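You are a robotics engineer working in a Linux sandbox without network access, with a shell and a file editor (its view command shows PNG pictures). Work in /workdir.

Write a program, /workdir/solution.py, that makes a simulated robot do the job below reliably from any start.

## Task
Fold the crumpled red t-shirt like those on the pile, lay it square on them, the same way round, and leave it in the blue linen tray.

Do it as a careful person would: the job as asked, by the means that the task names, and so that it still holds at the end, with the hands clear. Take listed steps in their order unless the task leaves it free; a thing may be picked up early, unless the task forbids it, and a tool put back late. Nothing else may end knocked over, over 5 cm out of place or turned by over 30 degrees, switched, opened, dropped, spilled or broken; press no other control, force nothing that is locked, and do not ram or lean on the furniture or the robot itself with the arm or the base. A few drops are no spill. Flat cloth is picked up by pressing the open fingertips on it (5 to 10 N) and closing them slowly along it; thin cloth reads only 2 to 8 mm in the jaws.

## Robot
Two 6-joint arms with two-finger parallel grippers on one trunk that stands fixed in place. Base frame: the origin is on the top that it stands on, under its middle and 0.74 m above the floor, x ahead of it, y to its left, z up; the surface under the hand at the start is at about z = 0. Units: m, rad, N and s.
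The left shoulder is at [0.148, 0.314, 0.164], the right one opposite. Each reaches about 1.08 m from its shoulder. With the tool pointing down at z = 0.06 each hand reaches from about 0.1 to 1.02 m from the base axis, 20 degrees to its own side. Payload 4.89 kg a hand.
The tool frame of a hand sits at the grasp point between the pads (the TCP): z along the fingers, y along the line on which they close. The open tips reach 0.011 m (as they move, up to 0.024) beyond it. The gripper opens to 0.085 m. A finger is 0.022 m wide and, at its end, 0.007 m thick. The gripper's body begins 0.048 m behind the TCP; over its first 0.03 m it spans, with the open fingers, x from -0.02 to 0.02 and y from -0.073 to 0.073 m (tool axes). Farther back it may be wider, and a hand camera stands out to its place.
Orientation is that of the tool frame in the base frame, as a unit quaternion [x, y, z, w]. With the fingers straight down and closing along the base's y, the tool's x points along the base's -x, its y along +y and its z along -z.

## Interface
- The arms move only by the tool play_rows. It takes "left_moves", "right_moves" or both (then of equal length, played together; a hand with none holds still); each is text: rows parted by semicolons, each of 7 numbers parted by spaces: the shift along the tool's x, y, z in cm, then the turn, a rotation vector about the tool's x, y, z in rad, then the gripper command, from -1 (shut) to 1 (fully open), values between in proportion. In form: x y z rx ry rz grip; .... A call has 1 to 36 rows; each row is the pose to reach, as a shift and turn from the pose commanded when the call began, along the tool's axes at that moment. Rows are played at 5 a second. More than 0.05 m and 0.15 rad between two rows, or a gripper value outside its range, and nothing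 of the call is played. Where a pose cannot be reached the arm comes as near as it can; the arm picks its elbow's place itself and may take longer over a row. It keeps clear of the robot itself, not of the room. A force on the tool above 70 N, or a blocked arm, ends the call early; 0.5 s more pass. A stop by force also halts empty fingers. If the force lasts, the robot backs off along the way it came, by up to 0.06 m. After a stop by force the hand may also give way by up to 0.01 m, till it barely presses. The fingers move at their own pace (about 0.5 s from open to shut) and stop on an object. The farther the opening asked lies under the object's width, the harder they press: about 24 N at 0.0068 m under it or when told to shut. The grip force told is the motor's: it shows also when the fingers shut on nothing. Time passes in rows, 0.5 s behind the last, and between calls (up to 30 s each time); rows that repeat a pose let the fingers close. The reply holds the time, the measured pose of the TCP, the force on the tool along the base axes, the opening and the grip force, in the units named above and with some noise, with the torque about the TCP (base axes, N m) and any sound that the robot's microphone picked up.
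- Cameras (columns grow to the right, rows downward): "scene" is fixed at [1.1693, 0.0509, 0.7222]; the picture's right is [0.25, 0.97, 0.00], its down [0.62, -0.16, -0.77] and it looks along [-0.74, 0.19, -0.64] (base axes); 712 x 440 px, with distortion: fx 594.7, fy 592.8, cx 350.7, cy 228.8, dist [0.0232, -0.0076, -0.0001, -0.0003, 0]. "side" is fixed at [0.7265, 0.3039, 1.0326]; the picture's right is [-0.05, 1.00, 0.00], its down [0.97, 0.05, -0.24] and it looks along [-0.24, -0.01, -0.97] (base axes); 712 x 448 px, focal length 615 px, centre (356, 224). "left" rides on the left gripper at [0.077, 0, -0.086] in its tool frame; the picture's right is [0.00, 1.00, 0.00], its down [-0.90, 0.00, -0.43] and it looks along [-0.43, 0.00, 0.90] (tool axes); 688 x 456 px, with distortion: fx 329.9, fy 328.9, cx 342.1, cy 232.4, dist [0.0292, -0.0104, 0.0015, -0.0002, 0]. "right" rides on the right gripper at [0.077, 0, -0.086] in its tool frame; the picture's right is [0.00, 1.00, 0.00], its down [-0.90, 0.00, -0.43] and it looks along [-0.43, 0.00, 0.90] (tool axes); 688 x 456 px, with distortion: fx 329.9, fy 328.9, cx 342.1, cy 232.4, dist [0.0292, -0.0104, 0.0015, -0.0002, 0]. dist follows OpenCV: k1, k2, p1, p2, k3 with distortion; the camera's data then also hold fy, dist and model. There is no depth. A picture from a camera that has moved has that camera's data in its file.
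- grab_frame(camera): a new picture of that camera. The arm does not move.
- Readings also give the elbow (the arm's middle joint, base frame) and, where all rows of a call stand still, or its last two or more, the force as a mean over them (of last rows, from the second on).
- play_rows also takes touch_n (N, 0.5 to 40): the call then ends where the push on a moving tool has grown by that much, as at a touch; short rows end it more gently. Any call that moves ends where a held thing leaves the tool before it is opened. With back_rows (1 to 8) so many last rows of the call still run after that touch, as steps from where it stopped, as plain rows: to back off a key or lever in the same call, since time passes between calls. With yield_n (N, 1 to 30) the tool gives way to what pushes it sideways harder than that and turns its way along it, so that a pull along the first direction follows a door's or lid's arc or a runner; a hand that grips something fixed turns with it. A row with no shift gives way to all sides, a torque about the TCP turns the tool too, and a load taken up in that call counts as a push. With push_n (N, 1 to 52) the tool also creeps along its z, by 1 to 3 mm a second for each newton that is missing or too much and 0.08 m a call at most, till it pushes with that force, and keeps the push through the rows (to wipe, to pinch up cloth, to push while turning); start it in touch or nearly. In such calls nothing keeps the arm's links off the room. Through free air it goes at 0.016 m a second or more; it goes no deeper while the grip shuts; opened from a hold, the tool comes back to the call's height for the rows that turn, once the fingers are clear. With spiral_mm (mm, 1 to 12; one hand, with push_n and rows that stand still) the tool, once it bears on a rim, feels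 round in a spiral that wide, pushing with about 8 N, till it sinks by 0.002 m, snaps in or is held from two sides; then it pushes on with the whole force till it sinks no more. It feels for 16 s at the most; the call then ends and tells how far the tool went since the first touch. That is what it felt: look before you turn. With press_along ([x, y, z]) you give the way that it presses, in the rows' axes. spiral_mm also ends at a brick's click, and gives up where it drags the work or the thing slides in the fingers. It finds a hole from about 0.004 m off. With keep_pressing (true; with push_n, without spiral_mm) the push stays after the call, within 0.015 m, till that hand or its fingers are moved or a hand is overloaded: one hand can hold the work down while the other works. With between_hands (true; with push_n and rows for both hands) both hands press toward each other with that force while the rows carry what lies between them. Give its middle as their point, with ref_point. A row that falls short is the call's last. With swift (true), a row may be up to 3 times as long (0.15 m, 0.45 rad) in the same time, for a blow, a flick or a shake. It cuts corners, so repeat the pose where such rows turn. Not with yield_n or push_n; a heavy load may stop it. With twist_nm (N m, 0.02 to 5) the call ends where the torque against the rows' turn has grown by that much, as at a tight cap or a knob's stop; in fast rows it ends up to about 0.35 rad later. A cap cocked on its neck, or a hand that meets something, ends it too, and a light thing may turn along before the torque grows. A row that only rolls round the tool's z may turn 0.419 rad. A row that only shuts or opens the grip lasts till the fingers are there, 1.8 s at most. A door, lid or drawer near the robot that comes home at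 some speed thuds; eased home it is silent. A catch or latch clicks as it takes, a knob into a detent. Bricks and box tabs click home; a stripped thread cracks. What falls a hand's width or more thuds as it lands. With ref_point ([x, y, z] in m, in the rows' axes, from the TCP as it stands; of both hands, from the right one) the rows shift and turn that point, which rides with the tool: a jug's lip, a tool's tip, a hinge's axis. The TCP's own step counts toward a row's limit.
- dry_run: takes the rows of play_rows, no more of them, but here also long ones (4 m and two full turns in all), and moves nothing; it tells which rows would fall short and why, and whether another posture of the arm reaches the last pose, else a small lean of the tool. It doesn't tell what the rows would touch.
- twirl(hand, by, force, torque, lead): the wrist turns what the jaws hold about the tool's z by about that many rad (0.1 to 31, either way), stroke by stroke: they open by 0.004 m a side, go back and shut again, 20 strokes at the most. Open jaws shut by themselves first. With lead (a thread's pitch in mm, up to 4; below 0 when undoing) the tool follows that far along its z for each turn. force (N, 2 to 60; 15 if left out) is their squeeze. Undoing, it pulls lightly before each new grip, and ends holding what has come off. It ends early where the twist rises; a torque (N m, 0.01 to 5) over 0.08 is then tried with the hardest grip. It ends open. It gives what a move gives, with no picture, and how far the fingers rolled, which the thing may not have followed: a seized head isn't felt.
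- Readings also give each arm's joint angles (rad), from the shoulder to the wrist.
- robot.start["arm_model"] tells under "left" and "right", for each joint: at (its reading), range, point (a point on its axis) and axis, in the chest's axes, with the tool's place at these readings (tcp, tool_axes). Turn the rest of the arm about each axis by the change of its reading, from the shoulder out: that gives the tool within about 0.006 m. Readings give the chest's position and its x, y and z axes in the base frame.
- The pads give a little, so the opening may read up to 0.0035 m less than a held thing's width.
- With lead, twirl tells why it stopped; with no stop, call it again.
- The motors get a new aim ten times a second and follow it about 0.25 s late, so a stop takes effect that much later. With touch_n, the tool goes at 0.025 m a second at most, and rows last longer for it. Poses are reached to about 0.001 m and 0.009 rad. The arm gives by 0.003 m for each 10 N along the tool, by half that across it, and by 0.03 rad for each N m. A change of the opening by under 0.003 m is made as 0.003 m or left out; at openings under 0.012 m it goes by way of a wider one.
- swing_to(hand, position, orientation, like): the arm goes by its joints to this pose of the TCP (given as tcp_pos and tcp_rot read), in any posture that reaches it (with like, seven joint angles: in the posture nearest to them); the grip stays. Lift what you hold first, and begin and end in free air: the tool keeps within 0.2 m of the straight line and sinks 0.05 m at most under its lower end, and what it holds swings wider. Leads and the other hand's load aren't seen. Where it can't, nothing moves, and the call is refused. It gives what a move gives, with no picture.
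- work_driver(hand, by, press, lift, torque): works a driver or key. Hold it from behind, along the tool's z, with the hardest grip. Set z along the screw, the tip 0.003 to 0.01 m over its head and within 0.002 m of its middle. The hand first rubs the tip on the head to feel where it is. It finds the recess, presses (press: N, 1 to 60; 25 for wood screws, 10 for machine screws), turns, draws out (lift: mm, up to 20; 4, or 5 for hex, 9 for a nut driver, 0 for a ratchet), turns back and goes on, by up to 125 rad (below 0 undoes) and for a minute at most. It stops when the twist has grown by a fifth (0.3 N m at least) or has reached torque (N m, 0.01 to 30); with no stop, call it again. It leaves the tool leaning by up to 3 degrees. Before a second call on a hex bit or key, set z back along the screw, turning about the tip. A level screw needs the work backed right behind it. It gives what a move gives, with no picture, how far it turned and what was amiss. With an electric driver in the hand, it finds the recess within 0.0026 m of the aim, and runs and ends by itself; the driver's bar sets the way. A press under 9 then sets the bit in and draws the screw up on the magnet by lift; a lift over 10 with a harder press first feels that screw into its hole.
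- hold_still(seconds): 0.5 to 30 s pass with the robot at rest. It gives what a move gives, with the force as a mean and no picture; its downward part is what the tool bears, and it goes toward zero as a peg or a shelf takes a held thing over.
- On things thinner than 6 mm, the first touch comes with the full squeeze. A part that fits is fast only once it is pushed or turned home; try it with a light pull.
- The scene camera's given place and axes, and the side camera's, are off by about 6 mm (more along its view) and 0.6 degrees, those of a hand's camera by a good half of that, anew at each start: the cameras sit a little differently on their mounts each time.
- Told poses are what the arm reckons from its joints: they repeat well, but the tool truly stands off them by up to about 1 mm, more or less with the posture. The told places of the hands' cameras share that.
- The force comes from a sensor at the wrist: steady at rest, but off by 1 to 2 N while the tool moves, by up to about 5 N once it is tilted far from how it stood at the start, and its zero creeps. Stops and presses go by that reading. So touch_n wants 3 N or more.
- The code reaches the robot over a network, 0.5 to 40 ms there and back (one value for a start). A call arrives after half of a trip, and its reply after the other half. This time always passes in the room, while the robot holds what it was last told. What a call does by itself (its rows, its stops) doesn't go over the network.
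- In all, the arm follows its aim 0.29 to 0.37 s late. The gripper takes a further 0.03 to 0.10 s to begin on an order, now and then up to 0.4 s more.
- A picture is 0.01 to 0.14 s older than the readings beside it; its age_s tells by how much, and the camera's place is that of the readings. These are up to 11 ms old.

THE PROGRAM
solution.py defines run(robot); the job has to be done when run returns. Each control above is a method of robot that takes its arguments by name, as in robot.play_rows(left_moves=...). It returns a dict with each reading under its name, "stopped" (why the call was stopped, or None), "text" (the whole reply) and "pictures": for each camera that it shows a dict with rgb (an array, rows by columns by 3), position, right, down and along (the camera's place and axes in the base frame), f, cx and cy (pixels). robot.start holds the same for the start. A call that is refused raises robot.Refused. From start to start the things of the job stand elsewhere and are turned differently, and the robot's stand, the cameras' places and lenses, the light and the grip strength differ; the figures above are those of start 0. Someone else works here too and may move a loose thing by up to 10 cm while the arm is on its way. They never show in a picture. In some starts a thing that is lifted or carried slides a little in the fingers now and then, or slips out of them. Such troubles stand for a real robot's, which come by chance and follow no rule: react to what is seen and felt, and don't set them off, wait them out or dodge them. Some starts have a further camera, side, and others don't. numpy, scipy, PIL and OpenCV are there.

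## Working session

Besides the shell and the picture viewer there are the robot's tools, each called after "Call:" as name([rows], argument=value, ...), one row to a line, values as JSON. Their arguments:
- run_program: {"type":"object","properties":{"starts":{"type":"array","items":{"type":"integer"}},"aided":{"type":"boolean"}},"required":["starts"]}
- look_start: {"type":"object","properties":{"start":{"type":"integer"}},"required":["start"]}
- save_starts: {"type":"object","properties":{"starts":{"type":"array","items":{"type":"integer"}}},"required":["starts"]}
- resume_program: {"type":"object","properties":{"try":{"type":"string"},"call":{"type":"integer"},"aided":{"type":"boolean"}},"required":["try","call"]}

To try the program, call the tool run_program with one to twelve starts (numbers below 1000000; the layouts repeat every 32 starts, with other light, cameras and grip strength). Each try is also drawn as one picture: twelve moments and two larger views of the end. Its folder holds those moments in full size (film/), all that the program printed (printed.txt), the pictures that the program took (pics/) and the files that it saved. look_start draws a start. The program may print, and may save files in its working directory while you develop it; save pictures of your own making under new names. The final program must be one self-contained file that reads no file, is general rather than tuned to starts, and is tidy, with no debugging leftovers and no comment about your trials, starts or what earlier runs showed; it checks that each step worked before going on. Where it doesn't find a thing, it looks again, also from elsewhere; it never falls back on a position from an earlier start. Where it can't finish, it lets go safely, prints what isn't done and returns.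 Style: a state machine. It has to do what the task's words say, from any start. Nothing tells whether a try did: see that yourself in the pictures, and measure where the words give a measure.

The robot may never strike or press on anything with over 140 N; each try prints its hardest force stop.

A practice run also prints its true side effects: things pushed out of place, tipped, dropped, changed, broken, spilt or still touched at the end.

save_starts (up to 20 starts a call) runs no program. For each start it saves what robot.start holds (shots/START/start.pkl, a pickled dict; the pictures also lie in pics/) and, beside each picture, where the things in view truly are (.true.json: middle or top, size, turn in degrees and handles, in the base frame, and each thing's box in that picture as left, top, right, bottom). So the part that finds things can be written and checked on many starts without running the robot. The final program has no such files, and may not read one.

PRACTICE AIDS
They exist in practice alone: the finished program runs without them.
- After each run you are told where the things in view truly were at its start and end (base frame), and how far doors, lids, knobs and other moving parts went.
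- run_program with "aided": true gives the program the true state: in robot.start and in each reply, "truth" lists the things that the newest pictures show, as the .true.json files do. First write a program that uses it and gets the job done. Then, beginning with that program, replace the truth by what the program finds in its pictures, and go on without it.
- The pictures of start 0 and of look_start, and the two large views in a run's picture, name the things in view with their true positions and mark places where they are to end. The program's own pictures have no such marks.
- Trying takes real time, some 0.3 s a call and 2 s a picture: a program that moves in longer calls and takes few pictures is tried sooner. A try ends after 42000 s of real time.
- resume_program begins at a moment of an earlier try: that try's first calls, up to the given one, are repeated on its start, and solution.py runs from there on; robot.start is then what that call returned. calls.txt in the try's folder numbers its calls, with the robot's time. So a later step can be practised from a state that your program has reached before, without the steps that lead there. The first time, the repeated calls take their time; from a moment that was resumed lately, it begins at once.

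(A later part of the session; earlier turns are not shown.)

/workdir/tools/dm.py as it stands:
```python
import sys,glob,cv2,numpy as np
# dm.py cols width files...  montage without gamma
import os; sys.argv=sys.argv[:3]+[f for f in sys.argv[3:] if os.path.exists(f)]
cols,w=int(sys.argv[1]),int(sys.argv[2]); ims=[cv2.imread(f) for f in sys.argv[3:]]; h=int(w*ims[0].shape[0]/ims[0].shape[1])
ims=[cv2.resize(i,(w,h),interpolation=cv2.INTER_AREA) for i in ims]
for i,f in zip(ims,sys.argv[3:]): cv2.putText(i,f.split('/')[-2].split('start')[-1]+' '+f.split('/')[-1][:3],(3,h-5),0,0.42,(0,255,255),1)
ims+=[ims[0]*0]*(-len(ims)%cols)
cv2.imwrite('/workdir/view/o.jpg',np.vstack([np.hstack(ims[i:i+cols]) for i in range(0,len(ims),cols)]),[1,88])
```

Call:
run_program(starts=[0,7,21,3], aided=true)

```text
start 0: the program ran to its end; ended at 240 s after 122 calls; force stops 0; side effects: none; picture: runs/012_start0/film.png
truly, at the start (base frame, m): blue linen tray inside top [0.546, 0.483, 0.004], turned 86.0 degrees; red staff t-shirt middle [0.56, 0.015, 0.039], its own corners (two of the hem, then the upper outer ends) [[0.689, -0.015, 0.002], [0.608, 0.001, 0.002], [0.565, 0.084, 0.001], [0.653, -0.097, 0.001]], the middle of its top edge [0.439, 0.011, 0.002], 14% lying open; burger press plunger middle [0.44, 0.82, 0.302], slid to -0.0 (shut 0.0, open 0.085); folded staff t-shirt middle [0.548, 0.479, 0.033], turned 87.0 degrees; folded staff t-shirt middle [0.54, 0.488, 0.013], turned 85.0 degrees; blue linen tray middle [0.546, 0.483, 0.005], turned 86.0 degrees; salad spinner lid middle [0.155, 0.855, 0.255], turned to -0.0 degrees (shut 0.0, open 105.0); salad spinner basket middle [0.15, 0.855, 0.169], turned to -0.0 degrees (shut 0.0, open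 360.0)
truly, at the end (base frame, m): blue linen tray inside top [0.546, 0.472, 0.004], turned 86.0 degrees; red staff t-shirt middle [0.578, 0.472, 0.055], its own corners (two of the hem, then the upper outer ends) [[0.422, 0.388, 0.045], [0.485, 0.462, 0.047], [0.525, 0.425, 0.044], [0.552, 0.502, 0.057]], the middle of its top edge [0.384, 0.509, 0.045], 29% lying open; burger press plunger middle [0.44, 0.82, 0.302], slid to -0.0 (shut 0.0, open 0.085); folded staff t-shirt middle [0.547, 0.471, 0.033], turned 87.0 degrees
truly, parts that move: burger press plunger slides from 0 (shut) to 85 (open) mm: -0 at the start, -0 to -0 on the way, -0 at the end; salad spinner lid turns from 0 (shut) to 105 (open) degrees: -0 at the start, -0 to -0 on the way, -0 at the end; salad spinner basket turns from 0 (shut) to 360 (open) degrees: -0 at the start, -0 to -0 on the way, -0 at the end

start 7: the program ran to its end; ended at 177 s after 87 calls; force stops 0; side effects: staff tee is still touched; picture: runs/012_start7/film.png
truly, at the start (base frame, m): blue linen tray inside top [0.55, 0.488, 0.004], turned 88.0 degrees; red staff t-shirt middle [0.637, 0.125, 0.039], its own corners (two of the hem, then the upper outer ends) [[0.757, 0.069, 0.002], [0.681, 0.102, 0.002], [0.657, 0.192, 0.001], [0.704, -0.003, 0.001]], the middle of its top edge [0.518, 0.147, 0.002], 14% lying open; folded staff t-shirt middle [0.552, 0.485, 0.033], turned 89.0 degrees; folded staff t-shirt middle [0.544, 0.491, 0.013], turned 87.0 degrees; blue linen tray middle [0.55, 0.488, 0.005], turned 88.0 degrees; burger press plunger middle [0.44, 0.82, 0.302], slid to -0.0 (shut 0.0, open 0.085)
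truly, at the end (base frame, m): blue linen tray inside top [0.55, 0.488, 0.004], turned 88.0 degrees; red staff t-shirt middle [0.55, -0.288, 0.093], its own corners (two of the hem, then the upper outer ends) [[0.584, -0.434, 0.043], [0.603, -0.289, 0.277], [0.542, -0.312, 0.125], [0.552, -0.323, 0.066]], the middle of its top edge [0.639, -0.313, 0.199], 17% lying open
truly, parts that move: burger press plunger slides from 0 (shut) to 85 (open) mm: -0 at the start, -0 to -0 on the way, -0 at the end

start 21: the program ran to its end; ended at 206 s after 110 calls; force stops 0; side effects: none; picture: runs/012_start21/film.png
truly, at the start (base frame, m): blue linen tray inside top [0.628, 0.381, 0.004], turned 92.0 degrees; red staff t-shirt middle [0.656, -0.059, 0.039], its own corners (two of the hem, then the upper outer ends) [[0.774, -0.118, 0.002], [0.699, -0.084, 0.002], [0.677, 0.006, 0.001], [0.72, -0.19, 0.001]], the middle of its top edge [0.537, -0.035, 0.002], 14% lying open; burger press plunger middle [0.49, 0.72, 0.302], slid to -0.0 (shut 0.0, open 0.085); folded staff t-shirt middle [0.629, 0.377, 0.033], turned 93.0 degrees; folded staff t-shirt middle [0.622, 0.379, 0.013], turned 91.0 degrees; blue linen tray middle [0.628, 0.381, 0.005], turned 92.0 degrees; mince ball middle [0.515, 0.889, 0.153], turned 90.0 degrees; salad spinner lid middle [0.205, 0.755, 0.255], turned to -0.0 degrees (shut 0.0, open 105.0); side plate middle [0.495, 0.915, 0.134], turned 90.0 degrees
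truly, at the end (base frame, m): blue linen tray inside top [0.63, 0.369, 0.004], turned 92.0 degrees; red staff t-shirt middle [0.653, 0.371, 0.055], its own corners (two of the hem, then the upper outer ends) [[0.478, 0.233, 0.046], [0.529, 0.334, 0.048], [0.621, 0.32, 0.044], [0.623, 0.437, 0.056]], the middle of its top edge [0.474, 0.377, 0.045], 28% lying open; burger press plunger middle [0.49, 0.72, 0.302], slid to -0.0 (shut 0.0, open 0.085); salad spinner lid middle [0.205, 0.755, 0.255], turned to -0.0 degrees (shut 0.0, open 105.0)
truly, parts that move: burger press plunger slides from 0 (shut) to 85 (open) mm: -0 at the start, -0 to -0 on the way, -0 at the end; salad spinner lid turns from 0 (shut) to 105 (open) degrees: -0 at the start, -0 to -0 on the way, -0 at the end; fork drawer slides from 0 (shut) to 352 (open) mm: 0 at the start, 0 to 0 on the way, 0 at the end; towel drawer slides from 0 (shut) to 352 (open) mm: 0 at the start, 0 to 0 on the way, 0 at the end

start 3: the program ran to its end; ended at 195 s after 102 calls; force stops 0; side effects: none; picture: runs/012_start3/film.png
truly, at the start (base frame, m): blue linen tray inside top [0.632, 0.531, 0.004], turned 93.0 degrees; red staff t-shirt middle [0.699, 0.075, 0.039], its own corners (two of the hem, then the upper outer ends) [[0.82, 0.021, 0.002], [0.744, 0.052, 0.002], [0.718, 0.142, 0.001], [0.768, -0.053, 0.001]], the middle of its top edge [0.58, 0.096, 0.002], 14% lying open; folded staff t-shirt middle [0.634, 0.528, 0.033], turned 93.0 degrees; folded staff t-shirt middle [0.627, 0.529, 0.013], turned 92.0 degrees; burger press plunger middle [0.49, 0.87, 0.302], slid to -0.0 (shut 0.0, open 0.085); blue linen tray middle [0.632, 0.531, 0.005], turned 93.0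 degrees
truly, at the end (base frame, m): blue linen tray inside top [0.632, 0.511, 0.004], turned 92.0 degrees; red staff t-shirt middle [0.661, 0.505, 0.055], its own corners (two of the hem, then the upper outer ends) [[0.529, 0.544, 0.045], [0.525, 0.641, 0.064], [0.642, 0.455, 0.057], [0.586, 0.592, 0.052]], the middle of its top edge [0.482, 0.484, 0.045], 27% lying open
truly, parts that move: burger press plunger slides from 0 (shut) to 85 (open) mm: -0 at the start, -0 to -0 on the way, -0 at the end; fork drawer slides from 0 (shut) to 352 (open) mm: 0 at the start, 0 to 0 on the way, 0 at the end; towel drawer slides from 0 (shut) to 352 (open) mm: 0 at the start, 0 to 0 on the way, 0 at the end
```

```bash
cd /workdir; cat tools/st.sh; for s in 0 21; do echo == $s; sh tools/st.sh runs/012_start$s | cut -c1-330; done
```

```text
#!/bin/sh
for d in "$@"; do echo "== $d"; grep "STATE\|TROUBLE\|Trace\|Error" $d/log.txt | sed 's/.* t= *\([0-9]*\)\.[0-9] #\([0-9]*\) STATE \(.*\)/\3(\1,#\2)/; s/.*TROUBLE \(.*\)/[\1]/' | tr '\n' ' '; echo; done
== 0
== runs/012_start0
survey(0,#0) pull_out(4,#5) trail(21,#13) take_far_end(28,#15) [take_far_end the cloth slipped out of the right hand] recover(47,#26) assess(49,#27) pull_out(53,#30) trail(73,#38) take_far_end(80,#40) lay_open(101,#51) assess(109,#56) spread(113,#59) draw_flat(130,#64) assess(138,#69) fold_side(141,#72) fold_hem(161,#78) measure
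== 21
== runs/012_start21
survey(0,#0) pull_out(4,#5) trail(16,#13) take_far_end(23,#15) trail(44,#26) take_far_end(50,#28) lay_open(72,#39) assess(80,#44) spread(83,#47) draw_flat(105,#52) assess(112,#57) fold_side(117,#60) fold_hem(132,#66) measure(150,#78) fetch_tray(153,#81) drape(170,#88) check(189,#99) finish(191,#102) 
```

View /workdir/runs/012_start0/film.png

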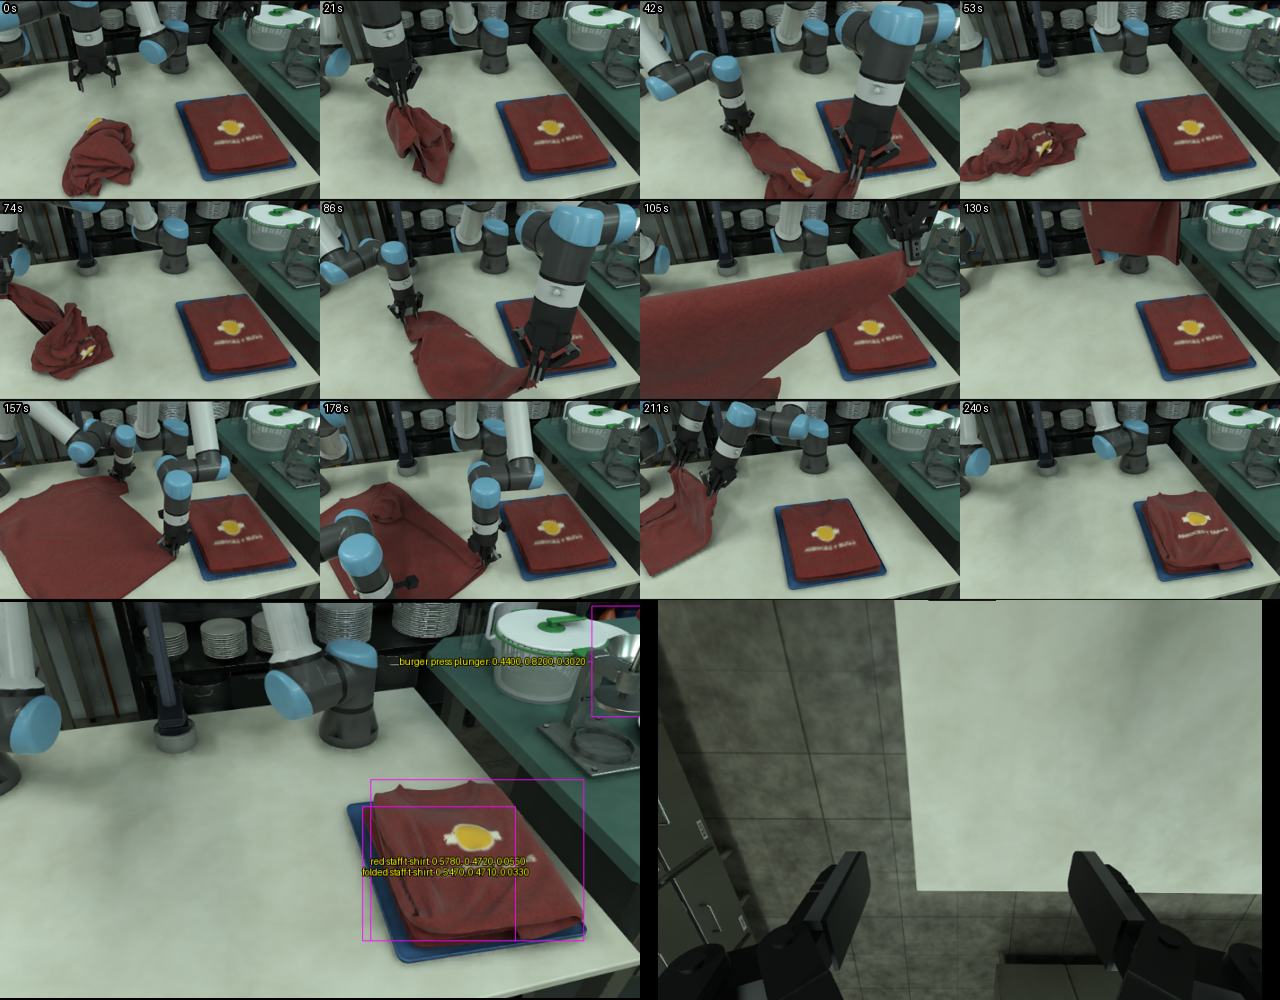

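```bash
cd /workdir; for s in 0 7 21 3; do sh tools/st.sh runs/012_start$s; done; ls runs/012_start0; rm -f view/o.jpg; python3 tools/dm.py 3 560 runs/012_start0/d*.jpg
```

```text
== runs/012_start0
survey(0,#0) pull_out(4,#5) trail(21,#13) take_far_end(28,#15) [take_far_end the cloth slipped out of the right hand] recover(47,#26) assess(49,#27) pull_out(53,#30) trail(73,#38) take_far_end(80,#40) lay_open(101,#51) assess(109,#56) spread(113,#59) draw_flat(130,#64) assess(138,#69) fold_side(141,#72) fold_hem(161,#78) measure(183,#90) fetch_tray(186,#93) drape(201,#100) check(222,#111) finish(225,#114) 
== runs/012_start7
survey(0,#0) pull_out(6,#5) trail(24,#13) take_far_end(31,#15) trail(50,#26) take_far_end(56,#28) lay_open(77,#39) assess(85,#44) spread(88,#47) draw_flat(107,#52) assess(116,#57) fold_side(118,#60) fold_hem(134,#66) measure(154,#75) fetch_tray(156,#78) [fetch_tray the arms cannot take the shirt to the pile] recover(156,#78) assess(162,#79) pull_out(164,#82) trail(176,#87) 
== runs/012_start21
survey(0,#0) pull_out(4,#5) trail(16,#13) take_far_end(23,#15) trail(44,#26) take_far_end(50,#28) lay_open(72,#39) assess(80,#44) spread(83,#47) draw_flat(105,#52) assess(112,#57) fold_side(117,#60) fold_hem(132,#66) measure(150,#78) fetch_tray(153,#81) drape(170,#88) check(189,#99) finish(191,#102) 
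== runs/012_start3
survey(0,#0) pull_out(4,#5) trail(20,#13) take_far_end(28,#15) lay_open(48,#26) assess(56,#31) spread(59,#34) draw_flat(78,#39) assess(87,#44) fold_side(90,#47) fold_hem(106,#53) measure(129,#65) fetch_tray(131,#68) drape(155,#80) check(176,#91) finish(178,#94) 
c011_pull_out.jpg
c013_pull_out.jpg
c015_trail.jpg
c017_take_far_end.jpg
c020_take_far_end.jpg
c022_take_far_end.jpg
c024_take_far_end.jpg
c026_take_far_end.jpg
c036_pull_out.jpg
c038_pull_out.jpg
c040_trail.jpg
c042_take_far_end.jpg
c045_take_far_end.jpg
c047_take_far_end.jpg
c049_take_far_end.jpg
c051_take_far_end.jpg
c053_lay_open.jpg
c055_lay_open.jpg
c062_spread.jpg
c064_spread.jpg
c066_draw_flat.jpg
c068_draw_flat.jpg
c075_fold_side.jpg
c077_fold_side.jpg
c087_fold_hem.jpg
c089_fold_hem.jpg
c103_drape.jpg
c105_drape.jpg
c108_drape.jpg
c110_drape.jpg
calls.txt
d01_pile.jpg
d02_table.jpg
d03_pull_out.jpg
d04_take_far_end.jpg
d05_pull_out.jpg
d06_take_far_end.jpg
d07_spread.jpg
d08_fold_side.jpg
d09_fold_hem.jpg
d10_pile.jpg
d11_drape.jpg
d12_peel.jpg
d13_check.jpg
film
film.png
log.txt
pics
printed.txt
r003_survey0.jpg
r003_survey0.pkl
r003_survey1.jpg
r003_survey1.pkl
r005_survey0.jpg
r005_survey0.pkl
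r081_fold_hem0.jpg
r081_fold_hem0.pkl
r081_fold_hem1.jpg
r081_fold_hem1.pkl
r084_fold_hem0.jpg
r084_fold_hem0.pkl
r084_fold_hem1.jpg
r084_fold_hem1.pkl
r093_measure0.jpg
r093_measure0.pkl
r093_measure1.jpg
r093_measure1.pkl
r095_fetch_tray0.jpg
r095_fetch_tray0.pkl
r100_fetch_tray0.jpg
r100_fetch_tray0.pkl
r106_peel0.jpg
r106_peel0.pkl
r114_check0.jpg
r114_check0.pkl
r114_check1.jpg
r114_check1.pkl
r116_finish0.jpg
r116_finish0.pkl
r121_finish0.jpg
r121_finish0.pkl
s000_survey.pkl
s005_pull_out.pkl
s013_trail.pkl
s015_take_far_end.pkl
s026_recover.pkl
s027_assess.pkl
s030_pull_out.pkl
s038_trail.pkl
s040_take_far_end.pkl
s051_lay_open.pkl
s056_assess.pkl
s059_spread.pkl
s064_draw_flat.pkl
s069_assess.pkl
s072_fold_side.pkl
s078_fold_hem.pkl
s090_measure.pkl
s093_fetch_tray.pkl
s100_drape.pkl
s111_check.pkl
s114_finish.pkl
solution.py
```

View /workdir/view/o.jpg

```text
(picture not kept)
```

```bash
cd /workdir; rm -f view/o.jpg; python3 tools/dm.py 4 420 $(for s in 21 3 7; do ls runs/012_start$s/d*.jpg | grep -E "spread|fold|drape|check|fetch|end|measure|peel|assess"; done); cp view/o.jpg view/a.jpg; cat tools/enh.py; rm view/o.jpg; python3 tools/dm.py 2 688 runs/012_start{0,21,3}/r*_check*.jpg
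```

```text
import sys,cv2,numpy as np
# enh.py cols size files... : crop to the loose red cloth, stretch contrast
cols,S=int(sys.argv[1]),int(sys.argv[2]); out=[]
for f in sys.argv[3:]:
    im=cv2.imread(f); b,g,r=[im[...,i].astype(float) for i in range(3)]
    m=((r-(g+b)/2)>30).astype(np.uint8); m[:22]=0
    m=cv2.morphologyEx(m,cv2.MORPH_OPEN,np.ones((5,5)))
    n,l,st,_=cv2.connectedComponentsWithStats(m); k=1+st[1:,4].argmax(); x,y,w,h=st[k,:4]; s=max(w,h)+24
    c=cv2.getRectSubPix(im,(int(s),int(s)),(float(x+w/2),float(y+h/2))); med=np.median(r[l==k])
    v=np.clip((c[...,2].astype(float)-med)*4+150,0,255).astype(np.uint8); v=cv2.cvtColor(v,cv2.COLOR_GRAY2BGR)
    gr=(c[...,1]>200)&(c[...,2]<120); v[gr]=(0,255,0)
    v=cv2.resize(v,(S,S),interpolation=cv2.INTER_CUBIC); cv2.putText(v,f.split('start')[-1],(4,16),0,0.55,(0,0,255),2); out.append(v)
out+=[out[0]*0]*(-len(out)%cols)
cv2.imwrite('/workdir/view/o.jpg',np.vstack([np.hstack(out[i:i+cols]) for i in range(0,len(out),cols)]),[1,88])
```

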